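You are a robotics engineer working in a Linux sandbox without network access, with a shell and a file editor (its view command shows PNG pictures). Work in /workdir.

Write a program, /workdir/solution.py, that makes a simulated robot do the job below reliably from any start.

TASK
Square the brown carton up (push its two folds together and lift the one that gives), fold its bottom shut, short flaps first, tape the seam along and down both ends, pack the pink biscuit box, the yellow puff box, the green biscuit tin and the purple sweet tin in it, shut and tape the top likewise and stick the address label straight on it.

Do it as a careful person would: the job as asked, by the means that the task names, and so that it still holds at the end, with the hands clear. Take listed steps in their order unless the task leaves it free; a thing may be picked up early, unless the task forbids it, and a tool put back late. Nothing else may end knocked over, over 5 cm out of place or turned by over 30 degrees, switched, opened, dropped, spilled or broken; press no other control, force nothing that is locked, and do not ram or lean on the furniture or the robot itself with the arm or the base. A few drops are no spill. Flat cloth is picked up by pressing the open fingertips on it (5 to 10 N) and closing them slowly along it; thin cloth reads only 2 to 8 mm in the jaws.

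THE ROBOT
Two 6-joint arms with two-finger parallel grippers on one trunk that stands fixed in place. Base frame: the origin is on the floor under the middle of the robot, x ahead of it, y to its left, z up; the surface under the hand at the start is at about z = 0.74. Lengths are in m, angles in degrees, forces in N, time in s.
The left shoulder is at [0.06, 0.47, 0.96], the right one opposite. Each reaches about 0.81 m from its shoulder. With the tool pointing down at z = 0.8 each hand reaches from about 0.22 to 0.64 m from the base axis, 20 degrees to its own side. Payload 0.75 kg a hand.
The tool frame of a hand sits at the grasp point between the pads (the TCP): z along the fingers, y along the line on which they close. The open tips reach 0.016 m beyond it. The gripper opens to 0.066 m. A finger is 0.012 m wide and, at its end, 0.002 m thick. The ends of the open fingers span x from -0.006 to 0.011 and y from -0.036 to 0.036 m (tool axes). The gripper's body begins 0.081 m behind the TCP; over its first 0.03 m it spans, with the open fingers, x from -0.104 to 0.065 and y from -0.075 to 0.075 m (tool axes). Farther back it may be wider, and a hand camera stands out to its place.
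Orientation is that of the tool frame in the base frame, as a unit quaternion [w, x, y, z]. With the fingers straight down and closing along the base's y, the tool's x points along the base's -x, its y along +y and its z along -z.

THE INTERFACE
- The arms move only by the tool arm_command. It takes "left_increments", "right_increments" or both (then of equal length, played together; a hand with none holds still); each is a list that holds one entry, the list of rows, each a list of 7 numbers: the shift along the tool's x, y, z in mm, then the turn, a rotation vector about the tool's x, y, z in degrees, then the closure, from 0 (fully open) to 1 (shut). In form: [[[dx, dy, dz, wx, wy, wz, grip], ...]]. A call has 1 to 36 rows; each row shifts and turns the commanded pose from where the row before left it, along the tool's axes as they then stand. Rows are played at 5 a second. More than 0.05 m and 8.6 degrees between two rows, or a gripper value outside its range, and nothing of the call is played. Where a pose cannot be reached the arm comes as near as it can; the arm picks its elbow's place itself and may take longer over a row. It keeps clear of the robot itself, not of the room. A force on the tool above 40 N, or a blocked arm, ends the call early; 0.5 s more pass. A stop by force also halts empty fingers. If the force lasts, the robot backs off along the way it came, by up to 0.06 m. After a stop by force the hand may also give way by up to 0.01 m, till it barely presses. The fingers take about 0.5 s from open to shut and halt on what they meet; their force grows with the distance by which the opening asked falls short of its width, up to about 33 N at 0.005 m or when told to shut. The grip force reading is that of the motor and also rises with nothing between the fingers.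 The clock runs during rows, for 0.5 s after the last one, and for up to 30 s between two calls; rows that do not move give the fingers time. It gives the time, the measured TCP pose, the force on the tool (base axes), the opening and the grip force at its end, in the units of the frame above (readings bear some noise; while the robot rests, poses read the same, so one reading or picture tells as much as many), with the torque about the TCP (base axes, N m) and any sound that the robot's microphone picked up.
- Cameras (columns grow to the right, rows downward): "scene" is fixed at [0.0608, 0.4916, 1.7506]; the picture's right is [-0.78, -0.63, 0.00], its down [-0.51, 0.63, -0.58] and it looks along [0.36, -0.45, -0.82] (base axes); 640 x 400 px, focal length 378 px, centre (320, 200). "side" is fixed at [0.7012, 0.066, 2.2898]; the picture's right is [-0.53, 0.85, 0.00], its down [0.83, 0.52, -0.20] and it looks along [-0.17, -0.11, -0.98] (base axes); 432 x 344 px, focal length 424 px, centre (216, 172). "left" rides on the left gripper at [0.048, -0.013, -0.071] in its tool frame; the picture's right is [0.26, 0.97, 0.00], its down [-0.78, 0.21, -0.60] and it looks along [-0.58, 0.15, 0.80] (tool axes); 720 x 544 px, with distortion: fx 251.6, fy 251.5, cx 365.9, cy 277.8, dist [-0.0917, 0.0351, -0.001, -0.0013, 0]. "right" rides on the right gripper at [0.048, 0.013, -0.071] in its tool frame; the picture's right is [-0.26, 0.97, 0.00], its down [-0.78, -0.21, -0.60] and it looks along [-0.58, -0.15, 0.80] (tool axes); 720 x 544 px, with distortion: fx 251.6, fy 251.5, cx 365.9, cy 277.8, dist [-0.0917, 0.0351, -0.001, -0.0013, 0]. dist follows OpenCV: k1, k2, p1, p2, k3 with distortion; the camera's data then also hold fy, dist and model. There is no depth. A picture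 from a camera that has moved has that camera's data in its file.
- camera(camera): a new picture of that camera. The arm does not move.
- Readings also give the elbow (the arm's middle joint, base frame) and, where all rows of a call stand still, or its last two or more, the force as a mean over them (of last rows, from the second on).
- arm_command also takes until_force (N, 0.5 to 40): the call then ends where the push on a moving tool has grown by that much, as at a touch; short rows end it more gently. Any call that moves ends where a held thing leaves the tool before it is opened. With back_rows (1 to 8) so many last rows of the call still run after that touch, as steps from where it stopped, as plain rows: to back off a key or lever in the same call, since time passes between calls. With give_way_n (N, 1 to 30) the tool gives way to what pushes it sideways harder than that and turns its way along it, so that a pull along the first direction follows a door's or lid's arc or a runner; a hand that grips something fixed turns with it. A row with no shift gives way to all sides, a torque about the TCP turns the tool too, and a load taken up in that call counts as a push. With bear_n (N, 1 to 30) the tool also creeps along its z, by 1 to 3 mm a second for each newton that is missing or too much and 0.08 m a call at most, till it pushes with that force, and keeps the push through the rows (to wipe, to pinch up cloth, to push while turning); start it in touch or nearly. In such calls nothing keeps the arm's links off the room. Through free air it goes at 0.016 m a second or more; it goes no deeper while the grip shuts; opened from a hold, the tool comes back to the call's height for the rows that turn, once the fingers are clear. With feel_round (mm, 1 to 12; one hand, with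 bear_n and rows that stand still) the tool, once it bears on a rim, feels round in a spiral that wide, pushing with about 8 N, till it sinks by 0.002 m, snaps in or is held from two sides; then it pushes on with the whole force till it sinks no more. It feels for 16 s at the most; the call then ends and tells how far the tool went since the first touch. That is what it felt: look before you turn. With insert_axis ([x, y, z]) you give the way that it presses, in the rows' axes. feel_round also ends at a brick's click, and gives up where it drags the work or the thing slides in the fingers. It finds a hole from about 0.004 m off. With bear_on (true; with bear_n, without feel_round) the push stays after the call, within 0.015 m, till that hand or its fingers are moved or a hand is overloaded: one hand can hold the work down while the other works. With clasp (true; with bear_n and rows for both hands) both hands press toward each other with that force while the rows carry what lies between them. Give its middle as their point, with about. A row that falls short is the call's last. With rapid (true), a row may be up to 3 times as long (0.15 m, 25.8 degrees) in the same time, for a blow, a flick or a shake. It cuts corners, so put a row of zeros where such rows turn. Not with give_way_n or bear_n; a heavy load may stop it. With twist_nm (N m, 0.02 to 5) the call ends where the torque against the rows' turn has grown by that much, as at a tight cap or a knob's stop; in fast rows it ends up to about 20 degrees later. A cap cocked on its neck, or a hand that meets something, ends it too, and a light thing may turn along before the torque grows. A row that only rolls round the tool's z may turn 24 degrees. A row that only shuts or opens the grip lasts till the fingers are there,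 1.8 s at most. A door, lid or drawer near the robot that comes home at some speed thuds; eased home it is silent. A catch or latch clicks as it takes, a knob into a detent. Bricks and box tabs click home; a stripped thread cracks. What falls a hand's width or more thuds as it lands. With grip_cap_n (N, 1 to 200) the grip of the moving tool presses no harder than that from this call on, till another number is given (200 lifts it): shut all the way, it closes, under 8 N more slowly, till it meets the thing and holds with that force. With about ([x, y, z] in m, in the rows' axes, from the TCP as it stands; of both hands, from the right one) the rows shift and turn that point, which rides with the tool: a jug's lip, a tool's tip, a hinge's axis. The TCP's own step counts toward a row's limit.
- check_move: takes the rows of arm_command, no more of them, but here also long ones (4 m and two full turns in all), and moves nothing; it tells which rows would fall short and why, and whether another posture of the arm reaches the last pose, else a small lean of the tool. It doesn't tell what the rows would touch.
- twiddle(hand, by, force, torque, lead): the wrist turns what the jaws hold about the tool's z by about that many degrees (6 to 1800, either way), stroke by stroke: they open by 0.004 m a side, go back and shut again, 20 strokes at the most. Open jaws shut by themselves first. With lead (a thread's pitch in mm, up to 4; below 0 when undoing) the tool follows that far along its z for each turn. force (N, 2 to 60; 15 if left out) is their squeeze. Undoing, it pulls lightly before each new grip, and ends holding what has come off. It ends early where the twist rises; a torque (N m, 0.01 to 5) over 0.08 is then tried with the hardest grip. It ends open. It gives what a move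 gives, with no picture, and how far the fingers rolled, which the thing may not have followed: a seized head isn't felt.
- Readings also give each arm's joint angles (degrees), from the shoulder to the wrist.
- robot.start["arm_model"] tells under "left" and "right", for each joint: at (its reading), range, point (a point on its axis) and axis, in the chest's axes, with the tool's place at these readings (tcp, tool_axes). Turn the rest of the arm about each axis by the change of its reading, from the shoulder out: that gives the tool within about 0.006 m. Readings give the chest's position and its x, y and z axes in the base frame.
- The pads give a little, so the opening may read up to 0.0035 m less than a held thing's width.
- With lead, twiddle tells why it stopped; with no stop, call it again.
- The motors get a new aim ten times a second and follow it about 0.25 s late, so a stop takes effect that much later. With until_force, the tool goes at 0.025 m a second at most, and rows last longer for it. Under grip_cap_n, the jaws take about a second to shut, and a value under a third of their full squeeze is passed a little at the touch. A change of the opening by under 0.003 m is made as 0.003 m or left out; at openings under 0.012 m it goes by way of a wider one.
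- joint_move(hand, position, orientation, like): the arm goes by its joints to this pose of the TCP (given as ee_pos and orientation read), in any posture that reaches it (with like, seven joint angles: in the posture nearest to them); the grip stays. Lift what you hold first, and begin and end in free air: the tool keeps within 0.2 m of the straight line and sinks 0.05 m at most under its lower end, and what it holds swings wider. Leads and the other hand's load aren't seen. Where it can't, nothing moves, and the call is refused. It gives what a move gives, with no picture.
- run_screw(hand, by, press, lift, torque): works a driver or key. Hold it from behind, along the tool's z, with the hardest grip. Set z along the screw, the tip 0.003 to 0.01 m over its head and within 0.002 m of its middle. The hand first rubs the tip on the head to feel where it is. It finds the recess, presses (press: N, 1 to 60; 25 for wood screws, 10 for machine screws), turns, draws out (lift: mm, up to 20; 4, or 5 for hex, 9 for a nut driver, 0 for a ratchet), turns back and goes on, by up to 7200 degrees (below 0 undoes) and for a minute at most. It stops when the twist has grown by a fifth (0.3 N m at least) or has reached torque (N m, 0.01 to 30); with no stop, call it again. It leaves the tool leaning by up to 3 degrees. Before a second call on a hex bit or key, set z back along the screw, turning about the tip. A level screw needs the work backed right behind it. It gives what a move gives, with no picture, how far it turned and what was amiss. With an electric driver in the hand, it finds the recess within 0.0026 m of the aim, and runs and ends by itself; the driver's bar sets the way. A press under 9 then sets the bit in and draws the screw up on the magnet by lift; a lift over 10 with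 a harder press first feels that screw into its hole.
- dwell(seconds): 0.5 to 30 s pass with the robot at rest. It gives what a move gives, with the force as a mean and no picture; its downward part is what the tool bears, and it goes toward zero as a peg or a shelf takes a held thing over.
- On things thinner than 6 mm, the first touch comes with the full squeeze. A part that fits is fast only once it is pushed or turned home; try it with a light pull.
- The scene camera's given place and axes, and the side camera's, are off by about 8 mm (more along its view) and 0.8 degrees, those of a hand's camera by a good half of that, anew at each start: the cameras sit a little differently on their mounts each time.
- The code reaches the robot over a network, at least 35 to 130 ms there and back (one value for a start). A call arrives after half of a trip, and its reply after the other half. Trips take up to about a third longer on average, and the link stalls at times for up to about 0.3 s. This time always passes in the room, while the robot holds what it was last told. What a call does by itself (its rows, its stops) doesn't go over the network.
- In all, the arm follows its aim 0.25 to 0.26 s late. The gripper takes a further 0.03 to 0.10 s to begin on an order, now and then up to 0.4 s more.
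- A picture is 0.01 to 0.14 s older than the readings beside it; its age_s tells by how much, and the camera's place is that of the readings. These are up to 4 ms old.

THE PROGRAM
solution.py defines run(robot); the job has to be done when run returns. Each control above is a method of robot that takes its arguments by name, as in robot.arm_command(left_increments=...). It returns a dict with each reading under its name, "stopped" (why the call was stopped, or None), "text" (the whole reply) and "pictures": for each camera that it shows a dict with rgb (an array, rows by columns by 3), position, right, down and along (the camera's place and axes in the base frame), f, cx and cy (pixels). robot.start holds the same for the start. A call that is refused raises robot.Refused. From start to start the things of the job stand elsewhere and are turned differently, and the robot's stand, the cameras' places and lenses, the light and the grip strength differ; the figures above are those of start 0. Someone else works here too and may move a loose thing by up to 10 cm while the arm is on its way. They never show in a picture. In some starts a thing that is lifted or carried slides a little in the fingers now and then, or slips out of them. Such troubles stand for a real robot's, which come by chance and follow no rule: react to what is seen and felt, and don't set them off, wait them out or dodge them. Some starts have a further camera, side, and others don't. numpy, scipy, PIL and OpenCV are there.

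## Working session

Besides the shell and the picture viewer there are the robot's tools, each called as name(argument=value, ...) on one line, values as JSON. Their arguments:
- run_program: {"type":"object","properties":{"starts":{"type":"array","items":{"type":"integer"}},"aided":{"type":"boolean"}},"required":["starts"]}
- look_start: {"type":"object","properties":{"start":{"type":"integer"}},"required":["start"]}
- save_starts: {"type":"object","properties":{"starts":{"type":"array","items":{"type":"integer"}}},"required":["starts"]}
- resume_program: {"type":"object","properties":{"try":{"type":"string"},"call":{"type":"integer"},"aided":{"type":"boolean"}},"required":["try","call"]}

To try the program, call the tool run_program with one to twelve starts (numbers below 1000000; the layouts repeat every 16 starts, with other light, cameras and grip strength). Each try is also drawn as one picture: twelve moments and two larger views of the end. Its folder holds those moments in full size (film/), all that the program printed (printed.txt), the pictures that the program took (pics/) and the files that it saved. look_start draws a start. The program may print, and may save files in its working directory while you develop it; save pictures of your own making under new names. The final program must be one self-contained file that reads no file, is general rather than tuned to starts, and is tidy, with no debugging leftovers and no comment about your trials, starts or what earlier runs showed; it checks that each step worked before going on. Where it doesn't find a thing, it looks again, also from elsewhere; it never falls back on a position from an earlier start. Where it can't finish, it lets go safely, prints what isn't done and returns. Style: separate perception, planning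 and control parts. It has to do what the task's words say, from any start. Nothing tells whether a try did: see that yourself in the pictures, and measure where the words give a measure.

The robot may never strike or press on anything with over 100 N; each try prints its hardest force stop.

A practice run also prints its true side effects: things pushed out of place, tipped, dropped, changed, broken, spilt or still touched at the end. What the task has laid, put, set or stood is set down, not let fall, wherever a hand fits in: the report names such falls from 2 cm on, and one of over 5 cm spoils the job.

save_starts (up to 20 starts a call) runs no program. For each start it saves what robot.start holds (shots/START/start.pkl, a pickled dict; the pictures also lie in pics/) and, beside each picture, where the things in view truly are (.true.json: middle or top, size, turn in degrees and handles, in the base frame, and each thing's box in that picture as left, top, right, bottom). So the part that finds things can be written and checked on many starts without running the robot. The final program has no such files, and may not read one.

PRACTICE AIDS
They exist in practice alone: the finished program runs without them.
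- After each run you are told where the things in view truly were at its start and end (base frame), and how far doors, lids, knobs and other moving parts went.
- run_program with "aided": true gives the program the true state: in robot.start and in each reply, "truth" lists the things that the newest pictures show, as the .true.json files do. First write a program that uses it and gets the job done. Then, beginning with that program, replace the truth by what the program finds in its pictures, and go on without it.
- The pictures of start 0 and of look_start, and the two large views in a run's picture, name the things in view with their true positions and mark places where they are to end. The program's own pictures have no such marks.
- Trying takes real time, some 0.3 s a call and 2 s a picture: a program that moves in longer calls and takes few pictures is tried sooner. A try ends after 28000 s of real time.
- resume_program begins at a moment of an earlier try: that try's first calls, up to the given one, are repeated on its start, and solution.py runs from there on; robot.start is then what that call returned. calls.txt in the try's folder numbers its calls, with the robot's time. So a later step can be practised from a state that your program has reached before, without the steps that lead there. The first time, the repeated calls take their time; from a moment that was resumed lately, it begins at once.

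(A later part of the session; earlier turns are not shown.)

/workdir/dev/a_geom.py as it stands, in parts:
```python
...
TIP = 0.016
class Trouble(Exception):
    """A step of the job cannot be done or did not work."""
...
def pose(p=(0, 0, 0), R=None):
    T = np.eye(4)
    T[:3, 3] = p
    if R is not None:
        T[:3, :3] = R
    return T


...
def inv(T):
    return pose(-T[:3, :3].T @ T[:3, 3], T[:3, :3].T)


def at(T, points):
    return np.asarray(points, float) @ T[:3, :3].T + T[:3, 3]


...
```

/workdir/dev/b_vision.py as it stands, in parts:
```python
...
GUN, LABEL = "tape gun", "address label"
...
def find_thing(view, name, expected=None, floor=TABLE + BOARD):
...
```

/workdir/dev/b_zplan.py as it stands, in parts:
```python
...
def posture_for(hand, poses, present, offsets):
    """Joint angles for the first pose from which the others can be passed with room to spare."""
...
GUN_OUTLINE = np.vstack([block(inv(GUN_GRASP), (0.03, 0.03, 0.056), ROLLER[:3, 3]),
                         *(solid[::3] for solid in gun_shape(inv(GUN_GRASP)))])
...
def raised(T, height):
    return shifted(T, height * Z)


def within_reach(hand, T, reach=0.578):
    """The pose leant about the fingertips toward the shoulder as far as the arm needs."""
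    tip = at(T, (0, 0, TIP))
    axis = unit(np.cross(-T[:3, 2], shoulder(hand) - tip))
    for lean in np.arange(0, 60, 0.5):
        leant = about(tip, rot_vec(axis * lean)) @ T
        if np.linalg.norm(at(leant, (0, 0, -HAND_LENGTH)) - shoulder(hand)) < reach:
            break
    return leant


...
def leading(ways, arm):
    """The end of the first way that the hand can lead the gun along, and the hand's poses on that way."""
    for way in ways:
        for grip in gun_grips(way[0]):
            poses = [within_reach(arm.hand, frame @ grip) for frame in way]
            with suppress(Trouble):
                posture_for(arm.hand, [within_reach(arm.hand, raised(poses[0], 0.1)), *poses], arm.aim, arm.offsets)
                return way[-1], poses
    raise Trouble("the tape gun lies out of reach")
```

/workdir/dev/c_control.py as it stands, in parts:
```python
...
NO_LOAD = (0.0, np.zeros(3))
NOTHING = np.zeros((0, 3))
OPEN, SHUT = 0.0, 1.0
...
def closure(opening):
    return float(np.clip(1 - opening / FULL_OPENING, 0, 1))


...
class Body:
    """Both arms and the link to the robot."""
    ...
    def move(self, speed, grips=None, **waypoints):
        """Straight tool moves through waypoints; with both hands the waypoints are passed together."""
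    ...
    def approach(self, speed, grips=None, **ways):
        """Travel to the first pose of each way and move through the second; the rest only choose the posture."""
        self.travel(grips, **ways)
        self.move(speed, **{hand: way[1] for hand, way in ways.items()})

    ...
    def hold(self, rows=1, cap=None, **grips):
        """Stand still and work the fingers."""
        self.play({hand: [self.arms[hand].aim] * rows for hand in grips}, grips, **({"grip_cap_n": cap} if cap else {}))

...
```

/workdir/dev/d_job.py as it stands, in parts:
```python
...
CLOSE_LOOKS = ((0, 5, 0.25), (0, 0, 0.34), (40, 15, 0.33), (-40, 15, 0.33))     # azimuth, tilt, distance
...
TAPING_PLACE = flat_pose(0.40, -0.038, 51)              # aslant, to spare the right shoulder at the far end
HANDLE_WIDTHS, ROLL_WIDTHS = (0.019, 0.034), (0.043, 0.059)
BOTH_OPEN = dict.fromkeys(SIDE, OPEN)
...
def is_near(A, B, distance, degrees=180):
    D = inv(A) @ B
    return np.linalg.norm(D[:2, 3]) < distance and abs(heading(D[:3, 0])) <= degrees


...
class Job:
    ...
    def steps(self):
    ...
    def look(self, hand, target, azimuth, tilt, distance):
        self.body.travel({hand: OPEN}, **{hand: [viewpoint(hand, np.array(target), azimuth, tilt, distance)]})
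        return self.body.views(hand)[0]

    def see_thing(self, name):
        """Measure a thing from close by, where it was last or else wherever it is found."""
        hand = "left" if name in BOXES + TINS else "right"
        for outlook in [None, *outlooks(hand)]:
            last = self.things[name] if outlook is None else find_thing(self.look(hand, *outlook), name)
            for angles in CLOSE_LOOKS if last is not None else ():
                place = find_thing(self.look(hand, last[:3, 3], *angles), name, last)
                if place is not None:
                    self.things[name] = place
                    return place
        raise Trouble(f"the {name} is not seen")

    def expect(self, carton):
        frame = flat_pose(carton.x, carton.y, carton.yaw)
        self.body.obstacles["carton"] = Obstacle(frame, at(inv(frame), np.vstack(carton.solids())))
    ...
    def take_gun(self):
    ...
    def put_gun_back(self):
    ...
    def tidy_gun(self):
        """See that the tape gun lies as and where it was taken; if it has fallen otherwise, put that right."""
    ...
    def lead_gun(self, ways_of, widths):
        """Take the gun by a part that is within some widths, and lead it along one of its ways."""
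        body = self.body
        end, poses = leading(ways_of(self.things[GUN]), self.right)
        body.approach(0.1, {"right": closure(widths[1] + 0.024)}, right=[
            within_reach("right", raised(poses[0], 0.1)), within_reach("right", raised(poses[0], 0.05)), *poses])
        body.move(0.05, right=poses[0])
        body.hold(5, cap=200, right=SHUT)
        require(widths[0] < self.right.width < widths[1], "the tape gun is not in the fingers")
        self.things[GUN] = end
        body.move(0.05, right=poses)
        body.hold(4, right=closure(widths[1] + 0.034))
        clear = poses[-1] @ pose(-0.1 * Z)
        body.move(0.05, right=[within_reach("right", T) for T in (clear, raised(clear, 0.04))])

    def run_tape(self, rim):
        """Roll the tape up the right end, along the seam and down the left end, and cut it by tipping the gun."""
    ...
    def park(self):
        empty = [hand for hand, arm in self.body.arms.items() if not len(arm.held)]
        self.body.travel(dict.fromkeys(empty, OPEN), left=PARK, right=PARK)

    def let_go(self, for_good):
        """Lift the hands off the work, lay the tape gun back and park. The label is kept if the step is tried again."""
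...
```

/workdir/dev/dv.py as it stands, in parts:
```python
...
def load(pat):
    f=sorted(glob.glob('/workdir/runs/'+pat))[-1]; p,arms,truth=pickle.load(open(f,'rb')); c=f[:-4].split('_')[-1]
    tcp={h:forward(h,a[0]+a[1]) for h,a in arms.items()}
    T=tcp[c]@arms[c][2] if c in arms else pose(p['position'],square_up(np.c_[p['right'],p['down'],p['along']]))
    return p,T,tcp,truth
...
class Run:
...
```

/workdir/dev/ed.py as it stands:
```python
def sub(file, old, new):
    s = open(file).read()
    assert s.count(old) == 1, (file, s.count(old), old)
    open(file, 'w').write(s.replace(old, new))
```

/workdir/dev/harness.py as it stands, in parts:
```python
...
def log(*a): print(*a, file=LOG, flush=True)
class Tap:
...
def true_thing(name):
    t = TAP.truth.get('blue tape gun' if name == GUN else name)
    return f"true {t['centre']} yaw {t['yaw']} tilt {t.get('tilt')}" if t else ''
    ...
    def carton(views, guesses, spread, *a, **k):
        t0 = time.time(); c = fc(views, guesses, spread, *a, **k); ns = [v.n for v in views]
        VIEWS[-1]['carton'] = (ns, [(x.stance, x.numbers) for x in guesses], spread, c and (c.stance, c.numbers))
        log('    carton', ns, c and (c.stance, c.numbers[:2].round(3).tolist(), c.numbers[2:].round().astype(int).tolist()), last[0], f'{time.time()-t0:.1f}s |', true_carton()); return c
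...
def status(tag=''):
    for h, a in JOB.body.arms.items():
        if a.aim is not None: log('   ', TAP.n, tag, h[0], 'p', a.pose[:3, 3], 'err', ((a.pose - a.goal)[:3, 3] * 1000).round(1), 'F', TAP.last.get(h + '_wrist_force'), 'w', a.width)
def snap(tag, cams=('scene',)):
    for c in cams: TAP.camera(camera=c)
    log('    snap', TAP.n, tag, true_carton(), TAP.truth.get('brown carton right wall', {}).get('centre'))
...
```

```bash
cd /workdir/dev; cat > q31.py <<'E'
import glob,pickle,re,numpy as np
np.set_printoptions(precision=3,suppress=True)
seen=set(); tot=set()
for d in sorted(glob.glob('/workdir/runs/*_start*/')):
    try: rec,_=pickle.load(open(d+'rec.pkl','rb'))
    except Exception: continue
    s=d.split('start')[1][:-1]
    if any(w[0]=='run_tape' for n,t,w,r,H in rec): tot.add(s)
    prev=None
    for n,t,w,r,H in rec:
        if r[0] and 'left the tool' in r[0] and w[0] not in('fold_short_flaps',):
            h='right' if 'right' in r[0] else 'left'
            if h in H and (s,w[0],n) not in seen:
                seen.add((s,w[0],n)); print(d.split('/')[-2],n,w[0],h,H[h]['pose'][:3,3],r[0][11:18])
print(len(tot))
E
python3 q31.py; cat harness.py | sed -n 1,137p; cat x11.py; cat x10.py
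```

```text
# ---- development harness (not part of the final program)
import pickle, os, sys, time, traceback, json, functools
np.set_printoptions(precision=3, suppress=True, linewidth=220)
LOG = open('log.txt', 'w')
def log(*a): print(*a, file=LOG, flush=True)
class Tap:
    def __init__(s, robot): s.r = robot; s.start = robot.start; s.Refused = robot.Refused; s.n = 0; s.heard = ''; s.truth = {}; s.clock = robot.start.get('clock', 0); s.see(robot.start); s.last = robot.start
    def see(s, r):
        s.clock = r.get('clock', s.clock)
        for t in r.get('truth') or []: s.truth[t['name']] = dict(t, at=s.clock)
    def __getattr__(s, name):
        def f(**k):
            r = getattr(s.r, name)(**k); s.n += 1; s.see(r)
            s.heard += ''.join(l for l in r['text'].splitlines() if l.startswith('heard'))
            if name != 'camera': s.last = r
            extra = [l for l in r['text'].split('\n') if l and not l.startswith(('left_', 'right_', 'chest', 'clock', 'right joints', 'left joints', 'stops so far', 'taken'))]
            if extra: log('      !', s.n, r.get('clock'), ' | '.join(extra)[:260])
            return r
        return f
TAP = None; JOB = None; VIEWS = []; REC = []
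def true_carton():
    T = TAP.truth
    if 'brown carton' not in T: return ''
    c = T['brown carton']; s = ''
    if 'brown carton back wall' in T:
        s = f"mid {((np.array(c['centre']) + T['brown carton back wall']['centre']) / 2).round(3)} "
    s += f"yaw {wrap(c.get('yaw', 0) + 90):.1f} tilt {c.get('tilt')} "
    for n, t in sorted(T.items()):
        if 'now' in t: s += ''.join(w[0] for w in n.split()[2:]) + ('=' if t['at'] >= TAP.clock - 1.0 else '~') + f"{t['now']:.0f} "
    return s
def true_thing(name):
    t = TAP.truth.get('blue tape gun' if name == GUN else name)
    return f"true {t['centre']} yaw {t['yaw']} tilt {t.get('tilt')}" if t else ''
def _spy_vision():
    g = globals(); fc, ft, vi, fw, tc = find_carton, find_thing, View.__init__, fits_well, tape_cover; last = [None]
    def init(s, picture, arm, *a):
        vi(s, picture, arm, *a); s.n = TAP.n
        VIEWS.append(dict(n=s.n, hand=arm.hand, read=s.read, in_the_way=s.in_the_way, truth=dict(TAP.truth), width=arm.width))
    def fits(a, c, least=40): last[0] = (a, c, least); return fw(a, c, least)
    def carton(views, guesses, spread, *a, **k):
        t0 = time.time(); c = fc(views, guesses, spread, *a, **k); ns = [v.n for v in views]
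        VIEWS[-1]['carton'] = (ns, [(x.stance, x.numbers) for x in guesses], spread, c and (c.stance, c.numbers))
        log('    carton', ns, c and (c.stance, c.numbers[:2].round(3).tolist(), c.numbers[2:].round().astype(int).tolist()), last[0], f'{time.time()-t0:.1f}s |', true_carton()); return c
    def thing(view, name, *a, **k):
        T = ft(view, name, *a, **k); log('    thing', view.n, name, None if T is None else (T[:3, 3], round(heading(T[:3, 0])), T[2, 1:3].round().astype(int).tolist()), true_thing(name)); return T
    def cover(view, *a):
        r = tc(view, *a); log('    tape', view.n, ''.join('?' if np.isnan(x) else '#' if x else '.' for x in r)); return r
    fh = find_hanging_label
    def hang(view, E):
        T = fh(view, E); log('    hanging', view.n, last[0], None if T is None else np.degrees(np.cross(X, (inv(JOB.carton.rim) @ T)[:3, 1])).round(1)); return T
    View.__init__ = init; g.update(find_hanging_label=hang, find_carton=carton, find_thing=thing, fits_well=fits, tape_cover=cover)
def _spy_job():
    quiet = ('spread_of_hands', 'bend', 'reach_folds', 'dab', 'steps', 'expect', 'push_both', 'look', 'see_carton', 'see_thing')
    for name, f in list(vars(Job).items()):
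        if callable(f) and not name.startswith('_') and name not in quiet:
            def wrap_(f, name):
                @functools.wraps(f)
                def g(s, *a, **k):
                    log(f'  > {name} {a[0] if a and isinstance(a[0], str) else ""} call {TAP.n} t={TAP.clock:.0f}'); save(f'{TAP.n:03d}')
                    try: return f(s, *a, **k)
                    except (Trouble, TAP.Refused) as e:
                        if not hasattr(e, 'told'):
                            e.told = 1; log('  TROUBLE', TAP.n, e, [(x.name, x.lineno) for x in traceback.extract_tb(e.__traceback__) if x.name != 'g'][:4]); status()
                        raise
                return g
            setattr(Job, name, wrap_(f, name))
    send = Body.send
    def spy(b, steps, options):
        r = send(b, steps, options); fr = [x for x in traceback.extract_stack() if hasattr(Job, x.name) and x.name != '__init__']
        where = (fr[-1].name, fr[-1].lineno) if fr else None
        REC.append((TAP.n, TAP.clock, where, r, {h: dict(pose=a.pose, goal=a.goal, push=a.push.copy(), width=a.width, F=TAP.last.get(h + '_wrist_force'), q=a.joints) for h, a in b.arms.items() if h in steps}))
        if FILM and where and where[0] in FILM and FILM_FROM <= TAP.n: snap(where[0], FILM_CAMS)
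        if ROLLER_LOG and where and where[0] == 'run_tape' and 'right' in steps and 'blue tape gun' in TAP.truth:
            h = TAP.heard.replace('heard: ', '').replace('rip', 'R').replace('snap', 'S').replace(', ', ''); TAP.heard = ''
            log('    roller', true_roller(JOB), f"w{JOB.right.width*1000:.1f} x{at(inv(JOB.carton.rim) @ JOB.right.pose, JOB.right.push_point)[0]*1000:.0f}", h)
        if TAP.n >= LAST_CALL: raise SystemExit
        return r
    Body.send = spy
def true_roller(j):
    TAP.camera(camera='scene'); T=TAP.truth; t=T['blue tape gun']; c=np.array(t['centre']); d=unit(c-t['handles'][0])
    zz=-j.right.pose[:3,2]; zz=unit(zz-d*(zz@d)); R=np.c_[d,np.cross(zz,d),zz]@rot_z(-heading((0.094,0.018)))
    mid=(np.array(T['brown carton']['centre'])+T['brown carton back wall']['centre'])/2; yaw=j.carton.yaw+wrap(T['brown carton']['yaw']+90-j.carton.yaw,180)
    P=inv(flat_pose(mid[0],mid[1],yaw,mid[2]+0.048))@pose(c,R)@ROLLER
    return f"{P[0,3]*1000:.0f},{P[1,3]*1000:.0f},{P[2,3]*1000:.0f} p{-np.degrees(np.arctan2(P[2,0],P[1,0])):.0f}"
ROLLER_LOG = False
FILM = (); FILM_CAMS = ('scene',); FILM_FROM = 0; LAST_CALL = 9999
def status(tag=''):
    for h, a in JOB.body.arms.items():
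        if a.aim is not None: log('   ', TAP.n, tag, h[0], 'p', a.pose[:3, 3], 'err', ((a.pose - a.goal)[:3, 3] * 1000).round(1), 'F', TAP.last.get(h + '_wrist_force'), 'w', a.width)
def snap(tag, cams=('scene',)):
    for c in cams: TAP.camera(camera=c)
    log('    snap', TAP.n, tag, true_carton(), TAP.truth.get('brown carton right wall', {}).get('centre'))
def save(tag):
    b = JOB.body; r = b.robot; b.robot = None
    for a in b.arms.values(): a.blind = np.packbits(a.blind) if np.ndim(a.blind) == 2 else a.blind
    def plain(o):
        if isinstance(o, (Body, Arm, Carton, Obstacle, Job)): return ('@', type(o).__name__, plain(vars(o)))
        if isinstance(o, dict): return {k: plain(v) for k, v in o.items()}
        return o
    pickle.dump((TAP.n, STEP[0], plain(JOB), TAP.truth), open(f'state_{tag}.pkl', 'wb')); b.robot = r
    for a in b.arms.values(): a.blind = np.unpackbits(a.blind).reshape(544, 720) > 0 if np.ndim(a.blind) == 1 else a.blind
def revive(o):
    if isinstance(o, tuple) and o and isinstance(o[0], str) and o[0] == '@':
        c = globals()[o[1]]; x = Arm('left') if c is Arm else c.__new__(c); x.__dict__.update(revive(o[2]))
        if c is Arm and np.ndim(x.blind) == 1: x.blind = np.unpackbits(x.blind).reshape(544, 720) > 0
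        return x
    return {k: revive(v) for k, v in o.items()} if isinstance(o, dict) else o
STEP = [0]; RESUME = None; STOP = None; FIRST = None; TRIES = 4; EXPERIMENT = None
final_run = run
def run(robot):
    global TAP, JOB
    TAP = Tap(robot); _spy_vision(); _spy_job(); JOB = Job(TAP); first = 0
    if RESUME:
        TAP.n, first, state, truth = pickle.load(open(RESUME, 'rb')); TAP.truth = {**truth, **TAP.truth}; old = revive(state)
        JOB.body.__dict__.update({k: v for k, v in vars(old.body).items() if k != 'robot'})
        JOB.__dict__.update({k: v for k, v in vars(old).items() if k not in ('body', 'left', 'right')}); JOB.left, JOB.right = JOB.body.arms.values()
        if len(JOB.right.held): JOB.right.held = GUN_OUTLINE if len(JOB.right.held) > 8 else LABEL_OUTLINE
    try:
        if EXPERIMENT: EXPERIMENT(JOB)
        else:
            steps = JOB.steps(); every = Job.steps; count = {}
            def numbered(i, what, step):
                def f():
                    STEP[0] = i; count[i] = count.get(i, 0) + 1; log(f'== {i} {what}')
                    if count[i] > TRIES: raise SystemExit
                    return step()
                return what, f
            JOB.steps = lambda: [numbered(i, *s) for i, s in enumerate(steps)][first if FIRST is None else FIRST:STOP]
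            real = Job; js = JOB.steps; del JOB.__dict__['steps']; real.steps = lambda s: js(); new = Job.__new__; Job.__init__ = lambda s, r: None; Job.__new__ = lambda c, *a: JOB
            final_run(TAP)
    except SystemExit: log('gave up')
    except Exception: log(traceback.format_exc()); print('EXC')
    log('end', TAP.n, TAP.clock, true_carton()); T = TAP.truth
    if T.get('address label', {}).get('centre', [0, 0, 0])[2] > 0.83 and JOB.carton: log('label', wrap(T['address label']['yaw'] - T['brown carton']['yaw'], 90), (at(inv(JOB.carton.rim), T['address label']['centre']) * 1000).round(), 'gun', true_thing(GUN))
    pickle.dump((REC, VIEWS), open('rec.pkl', 'wb')); save('end')
RESUME='/workdir/runs/125_start211/state_483.pkl'
def EXPERIMENT(j):
    j.tidy_gun(); snap('end'); log(true_thing(GUN)); j.park()
RESUME="/workdir/runs/121_start132/state_282.pkl"
def EXPERIMENT(job):
    gun = job.see_thing(GUN)
    obstacles = [job.body.obstacles["carton"], *obstacles_among({LABEL: job.things[LABEL]})]
    job.lead_gun(lambda g: [[about(at(g, (0.035, 0.065, -0.029)), rot_vec(g[:3, 0] * -a)) @ g for a in np.linspace(0, 84, 8)]], HANDLE_WIDTHS)
    gun = job.see_thing(GUN)
    if is_on_edge(gun):
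        def wrong(g):
            out = []
            for w in gun_righting(g, job.gun_home, obstacles):
                u = raised(w[7], -0.012); foot, axis = at(u, GUN_HUB + 0.026 * Z) - 0.055 * Z, np.cross(u[:3, 2], Z)
                out.append(w[:8] + [raised(about(foot, rot_vec(axis * -a)) @ u, 0.006) for a in (20, 40, 55)])
            return freest_first(out, obstacles)
        job.lead_gun(wrong, ROLL_WIDTHS)
    log('NOW TIDY')
    for _ in range(3):
        try: return job.tidy_gun()
        except Trouble: job.let_go(False)Traceback (most recent call last):
  File "/workdir/dev/q31.py", line 8, in <module>
    if any(w[0]=='run_tape' for n,t,w,r,H in rec): tot.add(s)
       ~~~^^^^^^^^^^^^^^^^^^^^^^^^^^^^^^^^^^^^^^^
  File "/workdir/dev/q31.py", line 8, in <genexpr>
    if any(w[0]=='run_tape' for n,t,w,r,H in rec): tot.add(s)
                                ^^^^^^^^^
TypeError: cannot unpack non-iterable int object
```

```bash
cd /workdir/dev; cat > q31.py <<'E'
import glob,pickle,re,numpy as np
np.set_printoptions(precision=3,suppress=True)
seen=set(); tot=set()
for d in sorted(glob.glob('/workdir/runs/*_start*/')):
    try:
        rec,_=pickle.load(open(d+'rec.pkl','rb')); rec=[(n,t,w or ('',),r,H) for n,t,w,r,H in rec]
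    except Exception: continue
    s=d.split('start')[1][:-1]
    if any(w[0]=='run_tape' for n,t,w,r,H in rec): tot.add(s)
    for n,t,w,r,H in rec:
        if r[0] and 'left the tool' in r[0] and w[0] not in('fold_short_flaps',):
            h='right' if 'right' in r[0] else 'left'
            if h in H and (s,w[0],n) not in seen:
                seen.add((s,w[0],n)); print(d.split('/')[-2],n,w[0],h,H[h]['pose'][:3,3],r[0][11:18])
print(len(tot))
E
python3 q31.py
```

```text
091_start9 385 pack left [0.384 0.24  1.205] row 13 
108_start125 377 pack left [0.409 0.374 0.869] row 6 (
108_start125 561 put_gun_back right [ 0.375 -0.389  0.862] row 10 
111_start129 380 pack left [0.459 0.245 0.881] row 6 (
111_start131 251 take_gun right [ 0.482 -0.407  0.918] row 18 
111_start137 344 pack left [0.424 0.348 0.887] row 8 (
111_start140 378 pack left [0.397 0.253 0.894] row 7 (
123_start210 229 take_gun right [ 0.55  -0.422  0.94 ] row 23 
123_start210 431 pack left [0.462 0.252 0.871] row 5 (
123_start211 359 pack left [0.399 0.294 0.887] row 7 (
123_start211 470 take_gun right [ 0.518 -0.397  0.93 ] row 18 
127_start218 393 pack left [0.47  0.374 0.859] row 5 (
67
```

```bash
cd /workdir/dev; cat > /tmp/e.py <<'E'
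from ed import sub
sub('b_zplan.py','''def within_reach(hand, T, reach=0.578):
    """The pose leant about the fingertips toward the shoulder as far as the arm needs."""
    tip = at(T, (0, 0, TIP))
''','''def within_reach(hand, T, reach=0.578, pivot=TIP):
    """The pose leant toward the shoulder as far as the arm needs, about the fingertips or a point behind them."""
    tip = at(T, (0, 0, pivot))
''')
sub('b_zplan.py','''            poses = [within_reach(arm.hand, frame @ grip) for frame in way]
            with suppress(Trouble):
                posture_for(arm.hand, [within_reach(arm.hand, raised(poses[0], 0.1)), *poses], arm.aim, arm.offsets)
                return way[-1], poses
''','''            poses = [within_reach(arm.hand, frame @ grip, pivot=0) for frame in way]
            before = [within_reach(arm.hand, raised(poses[0] @ pose(-0.055 * Z), up)) for up in (0.045, 0)]
            with suppress(Trouble):
                posture_for(arm.hand, before + poses, arm.aim, arm.offsets)
                return way[-1], before, poses
''')
sub('b_zplan.py','''    """The end of the first way that the hand can lead the gun along, and the hand's poses on that way."""''','''    """The end of the first way that the hand can lead the gun along, and the hand's poses before and on that way."""''')
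sub('d_job.py','''        end, poses = leading(ways_of(self.things[GUN]), self.right)
        body.approach(0.1, {"right": closure(widths[1] + 0.024)}, right=[
            within_reach("right", raised(poses[0], 0.1)), within_reach("right", raised(poses[0], 0.05)), *poses])
''','''        end, before, poses = leading(ways_of(self.things[GUN]), self.right)
        body.approach(0.1, {"right": closure(widths[1] + 0.024)}, right=before + poses)
''')
sub('d_job.py','(0.043, 0.059)','(0.043, 0.064)')
E
PYTHONPATH=. python3 /tmp/e.py; grep -n "^TIP\|TIP =" a_geom.py; cat > x11.py <<'E'
RESUME='/workdir/runs/127_start227/state_263.pkl'
def EXPERIMENT(j):
    j.park()
    for _ in range(4):
        try: j.tidy_gun(); break
        except Trouble: j.let_go(False)
    snap('end'); log(true_thing(GUN)); j.park()
E
./mk x11.py; cat mk; grep -n "gun" /workdir/runs/127_start227/printed.txt | head
```

```text
30:TIP = 0.016
#!/bin/bash
# ./mk 'python lines' : dev build ; ./mk final : final build
cd /workdir/dev
if [ "$1" = final ]; then cat a_geom.py b_vision.py b_zplan.py c_control.py d_job.py z_run.py > ../solution.py
else cat a_geom.py b_vision.py b_zplan.py c_control.py d_job.py z_run.py harness.py > ../solution.py; if [ -f "$1" ]; then cat $1 >> ../solution.py; else echo "$1" >> ../solution.py; fi; fi
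python3 -m py_compile ../solution.py
2:Trouble in trying to tape the bottom: the tape gun is not in the fingers
3:Trouble in trying to tape the bottom: the tape gun is not in the fingers
4:Trouble in trying to tape the bottom: the tape gun is not in the fingers
```

resume_program(try="127_start227", call=263, aided=true)

```text
start 227: the program ran to its end; ended at 478 s after 51 calls; force stops 0; side effects: none; picture: runs/128_start227/film.png
truly, at the start (base frame, m): brown carton middle [0.458, 0.082, 0.742], turned -90.0 degrees; pink biscuit box middle [0.493, 0.305, 0.766], turned 55.0 degrees; brown carton inside top [0.416, 0.082, 0.818], turned -90.0 degrees; yellow puff box middle [0.414, 0.36, 0.766], turned 55.0 degrees; green biscuit tin middle [0.555, 0.393, 0.766], turned 55.0 degrees; purple sweet tin middle [0.477, 0.448, 0.766], turned 55.0 degrees; address label middle [0.666, -0.426, 0.815], turned -98.0 degrees; brown carton back bottom flap middle [0.372, -0.068, 0.751], turned to 0.0 degrees (shut 90.0, open 0.0); brown carton back wall middle [0.458, -0.068, 0.751], turned to 178.0 degrees (shut 90.0, open 0.0); brown carton front bottom flap middle [0.372, 0.082, 0.742], turned to 0.0 degrees (shut 90.0, open 0.0); brown carton left bottom flap middle [0.376, 0.117, 0.748], turned to 0.0 degrees (shut 90.0, open 0.0); brown carton back top flap middle [0.544, -0.068, 0.751], turned to 0.0 degrees (shut 90.0, open 0.0); brown carton left wall middle [0.458, 0.117, 0.748], turned to 2.0 degrees (shut 90.0, open 0.0); brown carton front top flap middle [0.545, 0.082, 0.742], turned to 0.0 degrees (shut 90.0, open 0.0); brown carton left top flap middle [0.541, 0.117, 0.748], turned to 0.0 degrees (shut 90.0, open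 0.0); order board middle [0.479, 0.369, 0.744], turned 55.0 degrees
truly, at the end (base frame, m): brown carton middle [0.333, -0.096, 0.864], turned -33.0 degrees; pink biscuit box middle [0.493, 0.305, 0.766], turned 55.0 degrees; yellow puff box middle [0.414, 0.36, 0.766], turned 55.0 degrees; green biscuit tin middle [0.555, 0.393, 0.766], turned 55.0 degrees; purple sweet tin middle [0.477, 0.448, 0.766], turned 55.0 degrees; address label middle [0.666, -0.426, 0.815], turned -98.0 degrees; blue tape gun middle [0.458, -0.406, 0.769], turned 10.0 degrees; order board middle [0.479, 0.369, 0.744], turned 55.0 degrees; brown carton front bottom flap middle [0.349, -0.07, 0.935], turned to 53.4 degrees (shut 90.0, open 0.0); brown carton right bottom flap middle [0.44, -0.072, 0.903], turned to 97.6 degrees (shut 90.0, open 0.0); brown carton right wall middle [0.471, -0.094, 0.864], turned to 87.4 degrees (shut 90.0, open 0.0); brown carton back wall middle [0.421, 0.03, 0.864], turned to 92.6 degrees (shut 90.0, open 0.0); brown carton back bottom flap middle [0.405, 0.004, 0.935], turned to 53.3 degrees (shut 90.0, open 0.0); brown carton front top flap middle [0.333, -0.095, 0.778], turned to 1.1 degrees (shut 90.0, open 0.0); brown carton right top flap middle [0.47, -0.093, 0.782], turned to 1.2 degrees (shut 90.0, open 0.0); brown carton left bottom flap middle [0.314, 0.006, 0.904], turned to 97.1 degrees (shut 90.0, open 0.0)
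truly, parts that move: brown carton back bottom flap turns from 90 (shut) to 0 (open) degrees: 0 at the start, 0 to 90.5 on the way, 53.3 at the end; brown carton back wall turns from 90 (shut) to 0 (open) degrees: 178 at the start, 45 to 178 on the way, 92.6 at the end; brown carton front bottom flap turns from 90 (shut) to 0 (open) degrees: 0 at the start, 0 to 90.5 on the way, 53.4 at the end; brown carton left bottom flap turns from 90 (shut) to 0 (open) degrees: 0 at the start, -0.1 to 164.7 on the way, 97.1 at the end; brown carton back top flap turns from 90 (shut) to 0 (open) degrees: 0 at the start, 0 to 3.4 on the way, 0.4 at the end; brown carton left wall turns from 90 (shut) to 0 (open) degrees: 2 at the start, 2 to 135 on the way, 87.4 at the end; brown carton front top flap turns from 90 (shut) to 0 (open) degrees: 0 at the start, -1 to 1.3 on the way, 1.1 at the end; brown carton left top flap turns from 90 (shut) to 0 (open) degrees: 0 at the start, 0 to 0 on the way, 0 at the end
```

```bash
cd /workdir/dev; W=170 ./lg 128 | tail -40
```

```text
128_start227/
 > park call 263 t=374
 > tidy_gun call 266 t=381
 thing 269 tape gun None true [0.664, -0.244, 0.789] yaw 140.0 tilt 90
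 thing 272 tape gun None true [0.664, -0.244, 0.789] yaw 140.0 tilt 90
 thing 275 tape gun (([ 0.666, -0.233, 0.79 ]), 150, [-1, 0]) true [0.664, -0.244, 0.789] yaw 140.0 tilt 90
 > lead_gun call 275 t=392
 TROUBLE 279 the tape gun is not in the fingers [('lead_gun', 1772), ('require', 1398)]
 279 l p [0.394 0.349 1.009] err [0.3 0.4 0.8] F [0.8, -1.0, -0.3] w 0.066
 279 r p [ 0.654 -0.209 0.871] err [ 9.6 13.6 35.9] F [-2.1, 0.4, 20.6] w 0.0
 > let_go call 279 t=404
 > park call 287 t=413
 > tidy_gun call 288 t=415
 thing 291 tape gun (([ 0.671, -0.234, 0.79 ]), 146, [-1, 0]) true [0.666, -0.245, 0.789] yaw 144.0 tilt 90
 > lead_gun call 291 t=418
 thing 302 tape gun (([ 0.41 , -0.416, 0.769]), -82, [0, 1]) true [0.402, -0.419, 0.769] yaw -83.0 tilt 0
 > lead_gun call 302 t=452
 thing 312 tape gun (([ 0.467, -0.401, 0.769]), 11, [0, 1]) true [0.458, -0.406, 0.769] yaw 10.0 tilt 0
 snap 313 end mid [ 0.377 -0.033 0.864] yaw 57.0 tilt 90 bbf=53 fbf=53 lbf=97 lw=87 rbf=98 [0.471, -0.094, 0.864]
true [0.458, -0.406, 0.769] yaw 10.0 tilt 0
 > park call 313 t=474
end 314 478.2 mid [ 0.377 -0.033 0.864] yaw 57.0 tilt 90 bbf=53 fbf=53 lbf=97 lw~87 rbf=98 
```

```bash
cd /workdir/dev; cat > /tmp/e.py <<'E'
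from ed import sub
sub('d_job.py','''                place = find_thing(self.look(hand, last[:3, 3], *angles), name, last)
                if place is not None:
                    self.things[name] = place
                    return place
''','''                place = find_thing(self.look(hand, last[:3, 3], *angles), name, last)
                if place is not None and not is_near(place, last, 0.06):
                    closer = find_thing(self.look(hand, place[:3, 3], *CLOSE_LOOKS[0]), name, place)
                    place = place if closer is None else closer
                if place is not None:
                    self.things[name] = place
                    return place
''')
sub('d_job.py','''        body.move(0.05, right=poses[0])
        body.hold(5, cap=200, right=SHUT)
''','''        for aside in (0, 0.005, -0.005, 0.01, -0.01):
            body.move(0.05, right=[T @ pose(aside * Y) for T in (before[-1], poses[0])])
            if (inv(self.right.pose) @ self.right.goal)[2, 3] < 0.009:
                break
            body.move(0.08, right=before[-1] @ pose(aside * Y))
        else:
            raise Trouble("the fingers do not pass round the tape gun")
        body.hold(5, cap=200, right=SHUT)
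''')
E
PYTHONPATH=. python3 /tmp/e.py; cat > x12.py <<'E'
def EXPERIMENT(j):
    # open the fingers at a given row after the gun has been gripped, as a slip would
    send = Body.send; left = [None]
    def slipping(b, steps, options):
        if j.right.held is GUN_OUTLINE and 'right' in steps and left[0] != -1:
            if left[0] is None: left[0] = DROP_ROW
            n = len(steps['right'])
            if left[0] < n:
                k = max(1, left[0]); left[0] = -1
                send(b, {h: s[:k] for h, s in steps.items()}, options); status('DROP')
                a = j.right; a.held, a.load = NOTHING, NO_LOAD
                b.hold(6, right=OPEN); raise Trouble('dropped')
            left[0] -= n
        return send(b, steps, options)
    Body.send = slipping
    try: j.take_gun(); j.lane_tried = True; j.run_tape(j.carton.rim); j.put_gun_back()
    except Trouble: j.let_go(False)
    snap('fallen', ('right',)); log(true_thing(GUN))
    for _ in range(3):
        try: j.tidy_gun(); break
        except Trouble: j.let_go(False)
    snap('end'); log(true_thing(GUN)); j.park()
E
for d in /workdir/runs/127_*; do echo $d $(grep "> take_gun" $d/log.txt | awk '{print $4}'); done; python3 - <<'E'
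exec(open('dv.py').read())
R=Run('127_start226'); t0=None
for n,t,w,r,H in R.rec:
    if w and w[0] in('take_gun','run_tape','put_gun_back') and n<330 and 'right' in H: print(n,round(t,1),w[0][:6],(H['right']['pose'][:3,3]*1000).round().astype(int),end=' | ')
E
```

```text
/workdir/runs/127_start217 234 435
/workdir/runs/127_start218 239 461
/workdir/runs/127_start219 243 443
/workdir/runs/127_start221 234 441
/workdir/runs/127_start222 233 434
/workdir/runs/127_start223 235 436
/workdir/runs/127_start226 227 433
/workdir/runs/127_start227 240
/workdir/runs/127_start230 243 447
/workdir/runs/127_start236 240 451
231 333.8 take_g [ 428 -423  897] | 232 335.1 take_g [ 426 -411  840] | 233 335.9 take_g [ 425 -411  840] | 235 338.0 take_g [ 421 -397  771] | 236 339.8 take_g [ 421 -397  770] | 237 341.7 take_g [ 378 -373  790] | 238 347.1 take_g [ 554 -434  934] | 239 349.1 take_g [ 555 -434 1080] | 240 351.1 run_ta [ 575 -160 1134] | 241 353.0 run_ta [ 633 -202  995] | 243 355.0 run_ta [ 629 -198  994] | 244 356.0 run_ta [ 618 -185  997] | 245 357.1 run_ta [ 620 -184  998] | 246 358.3 run_ta [ 626 -191 1003] | 247 363.7 run_ta [ 556 -146 1109] | 248 365.9 run_ta [ 521 -126 1111] | 249 367.1 run_ta [ 509 -118 1106] | 250 368.4 run_ta [ 485 -102 1108] | 251 370.7 run_ta [ 433  -69 1109] | 255 379.6 run_ta [ 382  -37 1109] | 256 381.8 run_ta [ 332   -5 1109] | 257 384.2 run_ta [ 277   32 1103] | 258 390.6 run_ta [ 174  121 1028] | 259 392.4 run_ta [162 130 996] | 260 393.3 run_ta [167 130 996] | 261 394.3 run_ta [182 123 999] | 262 395.1 run_ta [ 188  121 1002] | 263 396.1 run_ta [ 196  119 1006] | 264 397.1 run_ta [ 205  114 1008] | 265 401.6 run_ta [ 250   75 1051] | 266 405.5 run_ta [ 231   63 1131] | 268 410.5 run_ta [ 387  -36 1177] | 269 413.9 put_gu [ 555 -436 1102] | 270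 415.7 put_gu [ 555 -436  945] | 271 421.3 put_gu [ 380 -375  792] | 272 423.1 put_gu [ 417 -397  772] | 273 425.0 put_gu [ 418 -399  771] | 274 427.2 put_gu [ 421 -425  895] | 
```

```bash
cd /workdir/dev; cat > drop <<'E'
#!/bin/bash
cd /workdir/dev; (echo "RESUME='/workdir/runs/$1/state_$2.pkl'; DROP_ROW=$3"; cat x12.py) > /tmp/x.py; ./mk /tmp/x.py
E
chmod +x drop; ./drop 127_start217 234 27
```

```text
(no output)
```

resume_program(try="127_start217", call=234, aided=true)

```text
start 217: the program ran to its end; ended at 474 s after 54 calls; force stops 0; side effects: none; picture: runs/129_start217/film.png
truly, at the start (base frame, m): brown carton middle [0.401, 0.11, 0.742], turned -117.0 degrees; pink biscuit box middle [0.434, 0.437, 0.766], turned 173.0 degrees; brown carton inside top [0.363, 0.129, 0.818], turned -117.0 degrees; yellow puff box middle [0.423, 0.341, 0.766], turned 173.0 degrees; green biscuit tin middle [0.327, 0.449, 0.766], turned 173.0 degrees; purple sweet tin middle [0.316, 0.354, 0.766], turned 173.0 degrees; address label middle [0.565, -0.326, 0.815], turned -85.0 degrees; brown carton back bottom flap middle [0.256, 0.015, 0.751], turned to 0.0 degrees (shut 90.0, open 0.0); brown carton back wall middle [0.333, -0.024, 0.751], turned to 178.0 degrees (shut 90.0, open 0.0); brown carton back top flap middle [0.41, -0.063, 0.751], turned to 0.0 degrees (shut 90.0, open 0.0); brown carton front bottom flap middle [0.324, 0.149, 0.742], turned to 0.0 degrees (shut 90.0, open 0.0); brown carton left bottom flap middle [0.343, 0.178, 0.748], turned to 0.0 degrees (shut 90.0, open 0.0); brown carton left wall middle [0.417, 0.141, 0.748], turned to 2.0 degrees (shut 90.0, open 0.0); brown carton front top flap middle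 [0.478, 0.071, 0.742], turned to 0.0 degrees (shut 90.0, open 0.0); order board middle [0.384, 0.394, 0.744], turned 173.0 degrees; brown carton left top flap middle [0.49, 0.104, 0.748], turned to 0.0 degrees (shut 90.0, open 0.0)
truly, at the end (base frame, m): brown carton middle [0.351, -0.1, 0.864], turned -33.0 degrees; pink biscuit box middle [0.434, 0.437, 0.766], turned 173.0 degrees; brown carton inside top [0.393, -0.036, 0.906], turned -33.0 degrees; yellow puff box middle [0.423, 0.341, 0.766], turned 173.0 degrees; green biscuit tin middle [0.327, 0.449, 0.766], turned 173.0 degrees; purple sweet tin middle [0.316, 0.354, 0.766], turned 173.0 degrees; address label middle [0.565, -0.326, 0.815], turned -85.0 degrees; blue tape gun middle [0.36, -0.379, 0.769], turned 9.0 degrees; order board middle [0.384, 0.394, 0.744], turned 173.0 degrees; brown carton front bottom flap middle [0.368, -0.075, 0.935], turned to 53.3 degrees (shut 90.0, open 0.0); brown carton right bottom flap middle [0.459, -0.077, 0.902], turned to 99.1 degrees (shut 90.0, open 0.0); brown carton right wall middle [0.49, -0.099, 0.864], turned to 87.4 degrees (shut 90.0, open 0.0); label feeder middle [0.591, -0.323, 0.777], turned -85.0 degrees; brown carton front top flap middle [0.351, -0.1, 0.778], turned to 0.7 degrees (shut 90.0, open 0.0); brown carton right top flap middle [0.49, -0.1, 0.782], turned to -0.0 degrees (shut 90.0, open 0.0); brown carton back wall middle [0.441, 0.024, 0.864], turned to 92.6 degrees (shut 90.0, open 0.0)
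truly, parts that move: brown carton back bottom flap turns from 90 (shut) to 0 (open) degrees: 0 at the start, 0 to 90.6 on the way, 53.4 at the end; brown carton back wall turns from 90 (shut) to 0 (open) degrees: 178 at the start, 45 to 178 on the way, 92.6 at the end; brown carton back top flap turns from 90 (shut) to 0 (open) degrees: 0 at the start, 0 to 3.5 on the way, 1.1 at the end; brown carton front bottom flap turns from 90 (shut) to 0 (open) degrees: 0 at the start, 0 to 90.5 on the way, 53.3 at the end; brown carton left bottom flap turns from 90 (shut) to 0 (open) degrees: 0 at the start, -0.6 to 164.9 on the way, 96.8 at the end; brown carton left wall turns from 90 (shut) to 0 (open) degrees: 2 at the start, 2 to 135 on the way, 87.4 at the end; brown carton front top flap turns from 90 (shut) to 0 (open) degrees: 0 at the start, -1.4 to 1.4 on the way, 0.7 at the end; brown carton left top flap turns from 90 (shut) to 0 (open) degrees: 0 at the start, 0 to 0 on the way, 0 at the end
```

```bash
cd /workdir/dev; ./drop 127_start218 239 35
```

```text
(no output)
```

resume_program(try="127_start218", call=239, aided=true)

```text
start 218: the program ran to its end; ended at 601 s after 137 calls; force stops 3, the hardest at 55 N; side effects: none; picture: runs/130_start218/film.png
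truly, at the start (base frame, m): brown carton middle [0.45, 0.045, 0.742], turned -90.0 degrees; pink biscuit box middle [0.356, 0.342, 0.766], turned -11.0 degrees; brown carton inside top [0.407, 0.045, 0.818], turned -90.0 degrees; yellow puff box middle [0.374, 0.437, 0.766], turned -11.0 degrees; green biscuit tin middle [0.462, 0.322, 0.766], turned -11.0 degrees; purple sweet tin middle [0.48, 0.416, 0.766], turned -11.0 degrees; address label middle [0.654, -0.345, 0.815], turned -90.0 degrees; order board middle [0.409, 0.381, 0.744], turned -11.0 degrees; brown carton back bottom flap middle [0.363, -0.105, 0.751], turned to 0.0 degrees (shut 90.0, open 0.0); brown carton front bottom flap middle [0.363, 0.045, 0.742], turned to 0.0 degrees (shut 90.0, open 0.0); brown carton left bottom flap middle [0.367, 0.08, 0.748], turned to 0.0 degrees (shut 90.0, open 0.0); brown carton back wall middle [0.45, -0.105, 0.751], turned to 178.0 degrees (shut 90.0, open 0.0); brown carton left wall middle [0.45, 0.08, 0.748], turned to 2.0 degrees (shut 90.0, open 0.0); brown carton back top flap middle [0.536, -0.105, 0.751], turned to 0.0 degrees (shut 90.0, open 0.0); brown carton front top flap middle [0.536, 0.045, 0.742], turned to 0.0 degrees (shut 90.0, open 0.0); brown carton left top flap middle [0.532, 0.08, 0.748], turned to 0.0 degrees (shut 90.0, open 0.0)
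truly, at the end (base frame, m): brown carton middle [0.365, -0.081, 0.864], turned -30.0 degrees; pink biscuit box middle [0.356, 0.342, 0.766], turned -11.0 degrees; brown carton inside top [0.403, -0.015, 0.906], turned -30.0 degrees; yellow puff box middle [0.374, 0.437, 0.766], turned -11.0 degrees; green biscuit tin middle [0.462, 0.322, 0.766], turned -11.0 degrees; purple sweet tin middle [0.48, 0.416, 0.766], turned -11.0 degrees; address label middle [0.654, -0.345, 0.815], turned -90.0 degrees; blue tape gun middle [0.501, -0.408, 0.794], turned 174.0 degrees; order board middle [0.409, 0.381, 0.744], turned -11.0 degrees; brown carton front bottom flap middle [0.38, -0.055, 0.935], turned to 53.2 degrees (shut 90.0, open 0.0); brown carton right bottom flap middle [0.471, -0.053, 0.904], turned to 96.5 degrees (shut 90.0, open 0.0); brown carton right wall middle [0.503, -0.073, 0.864], turned to 87.4 degrees (shut 90.0, open 0.0); brown carton back bottom flap middle [0.432, 0.022, 0.935], turned to 52.9 degrees (shut 90.0, open 0.0); brown carton back wall middle [0.448, 0.048, 0.864], turned to 92.6 degrees (shut 90.0, open 0.0); brown carton left bottom flap middle [0.342, 0.019, 0.903], turned to 97.4 degrees (shut 90.0, open 0.0); brown carton front top flap middle [0.365, -0.081, 0.778], turned to 0.6 degrees (shut 90.0, open 0.0)
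truly, parts that move: brown carton back bottom flap turns from 90 (shut) to 0 (open) degrees: 0 at the start, -0.7 to 90.5 on the way, 52.9 at the end; brown carton front bottom flap turns from 90 (shut) to 0 (open) degrees: 0 at the start, -1.1 to 90.5 on the way, 53.2 at the end; brown carton left bottom flap turns from 90 (shut) to 0 (open) degrees: 0 at the start, -0.1 to 167.2 on the way, 97.4 at the end; brown carton back wall turns from 90 (shut) to 0 (open) degrees: 178 at the start, 45 to 178 on the way, 92.6 at the end; brown carton left wall turns from 90 (shut) to 0 (open) degrees: 2 at the start, 2 to 135 on the way, 87.4 at the end; brown carton back top flap turns from 90 (shut) to 0 (open) degrees: 0 at the start, 0 to 4 on the way, 0.3 at the end; brown carton front top flap turns from 90 (shut) to 0 (open) degrees: 0 at the start, -1 to 1.6 on the way, 0.6 at the end; brown carton left top flap turns from 90 (shut) to 0 (open) degrees: 0 at the start, 0 to 0 on the way, 0 at the end
```

```bash
cd /workdir/dev; ./drop 127_start219 243 42
```

```text
(no output)
```

resume_program(try="127_start219", call=243, aided=true)

```text
start 219: the program ran to its end; ended at 561 s after 143 calls; force stops 0; side effects: none; picture: runs/131_start219/film.png
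truly, at the start (base frame, m): brown carton middle [0.397, -0.093, 0.742], turned -82.0 degrees; pink biscuit box middle [0.44, 0.286, 0.766], turned 80.0 degrees; brown carton inside top [0.355, -0.098, 0.818], turned -82.0 degrees; yellow puff box middle [0.346, 0.304, 0.766], turned 80.0 degrees; green biscuit tin middle [0.46, 0.392, 0.766], turned 80.0 degrees; purple sweet tin middle [0.365, 0.41, 0.766], turned 80.0 degrees; address label middle [0.575, -0.398, 0.815], turned -90.0 degrees; order board middle [0.401, 0.339, 0.744], turned 80.0 degrees; brown carton left bottom flap middle [0.31, -0.069, 0.748], turned to 0.0 degrees (shut 90.0, open 0.0); brown carton left wall middle [0.392, -0.058, 0.748], turned to 2.0 degrees (shut 90.0, open 0.0); brown carton front bottom flap middle [0.311, -0.104, 0.742], turned to 0.0 degrees (shut 90.0, open 0.0); brown carton left top flap middle [0.474, -0.047, 0.748], turned to 0.0 degrees (shut 90.0, open 0.0); brown carton back bottom flap middle [0.332, -0.253, 0.751], turned to 0.0 degrees (shut 90.0, open 0.0); brown carton front top flap middle [0.482, -0.081, 0.742], turned to 0.0 degrees (shut 90.0, open 0.0); brown carton back wall middle [0.417, -0.241, 0.751], turned to 178.0 degrees (shut 90.0, open 0.0); brown carton back top flap middle [0.503, -0.229, 0.751], turned to 0.0 degrees (shut 90.0, open 0.0)
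truly, at the end (base frame, m): brown carton middle [0.359, -0.101, 0.864], turned -34.0 degrees; pink biscuit box middle [0.44, 0.286, 0.766], turned 80.0 degrees; brown carton inside top [0.402, -0.037, 0.906], turned -34.0 degrees; yellow puff box middle [0.346, 0.304, 0.766], turned 80.0 degrees; green biscuit tin middle [0.46, 0.392, 0.766], turned 80.0 degrees; purple sweet tin middle [0.365, 0.41, 0.766], turned 80.0 degrees; address label middle [0.575, -0.398, 0.815], turned -90.0 degrees; blue tape gun middle [0.609, -0.427, 0.857], turned 117.0 degrees; order board middle [0.401, 0.339, 0.744], turned 80.0 degrees; brown carton front bottom flap middle [0.376, -0.075, 0.935], turned to 53.3 degrees (shut 90.0, open 0.0); brown carton right bottom flap middle [0.467, -0.079, 0.905], turned to 95.2 degrees (shut 90.0, open 0.0); brown carton right wall middle [0.498, -0.101, 0.864], turned to 87.4 degrees (shut 90.0, open 0.0); label feeder middle [0.601, -0.398, 0.777], turned -90.0 degrees; brown carton front top flap middle [0.36, -0.1, 0.778], turned to 1.1 degrees (shut 90.0, open 0.0); brown carton right top flap middle [0.497, -0.101, 0.782], turned to -0.0 degrees (shut 90.0, open 0.0); brown carton back bottom flap middle [0.433, -0.002, 0.935], turned to 53.3 degrees (shut 90.0, open 0.0)
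truly, parts that move: brown carton left bottom flap turns from 90 (shut) to 0 (open) degrees: 0 at the start, -0.5 to 162.8 on the way, 95.4 at the end; brown carton left wall turns from 90 (shut) to 0 (open) degrees: 2 at the start, 2 to 135 on the way, 87.4 at the end; brown carton front bottom flap turns from 90 (shut) to 0 (open) degrees: 0 at the start, -1.9 to 90.4 on the way, 53.3 at the end; brown carton left top flap turns from 90 (shut) to 0 (open) degrees: 0 at the start, 0 to 0 on the way, 0 at the end; brown carton back bottom flap turns from 90 (shut) to 0 (open) degrees: 0 at the start, -2.2 to 90.5 on the way, 53.3 at the end; brown carton front top flap turns from 90 (shut) to 0 (open) degrees: 0 at the start, -1.8 to 2.2 on the way, 1.1 at the end; brown carton back wall turns from 90 (shut) to 0 (open) degrees: 178 at the start, 45 to 178 on the way, 92.6 at the end; brown carton back top flap turns from 90 (shut) to 0 (open) degrees: 0 at the start, 0 to 4.1 on the way, 0.2 at the end
```

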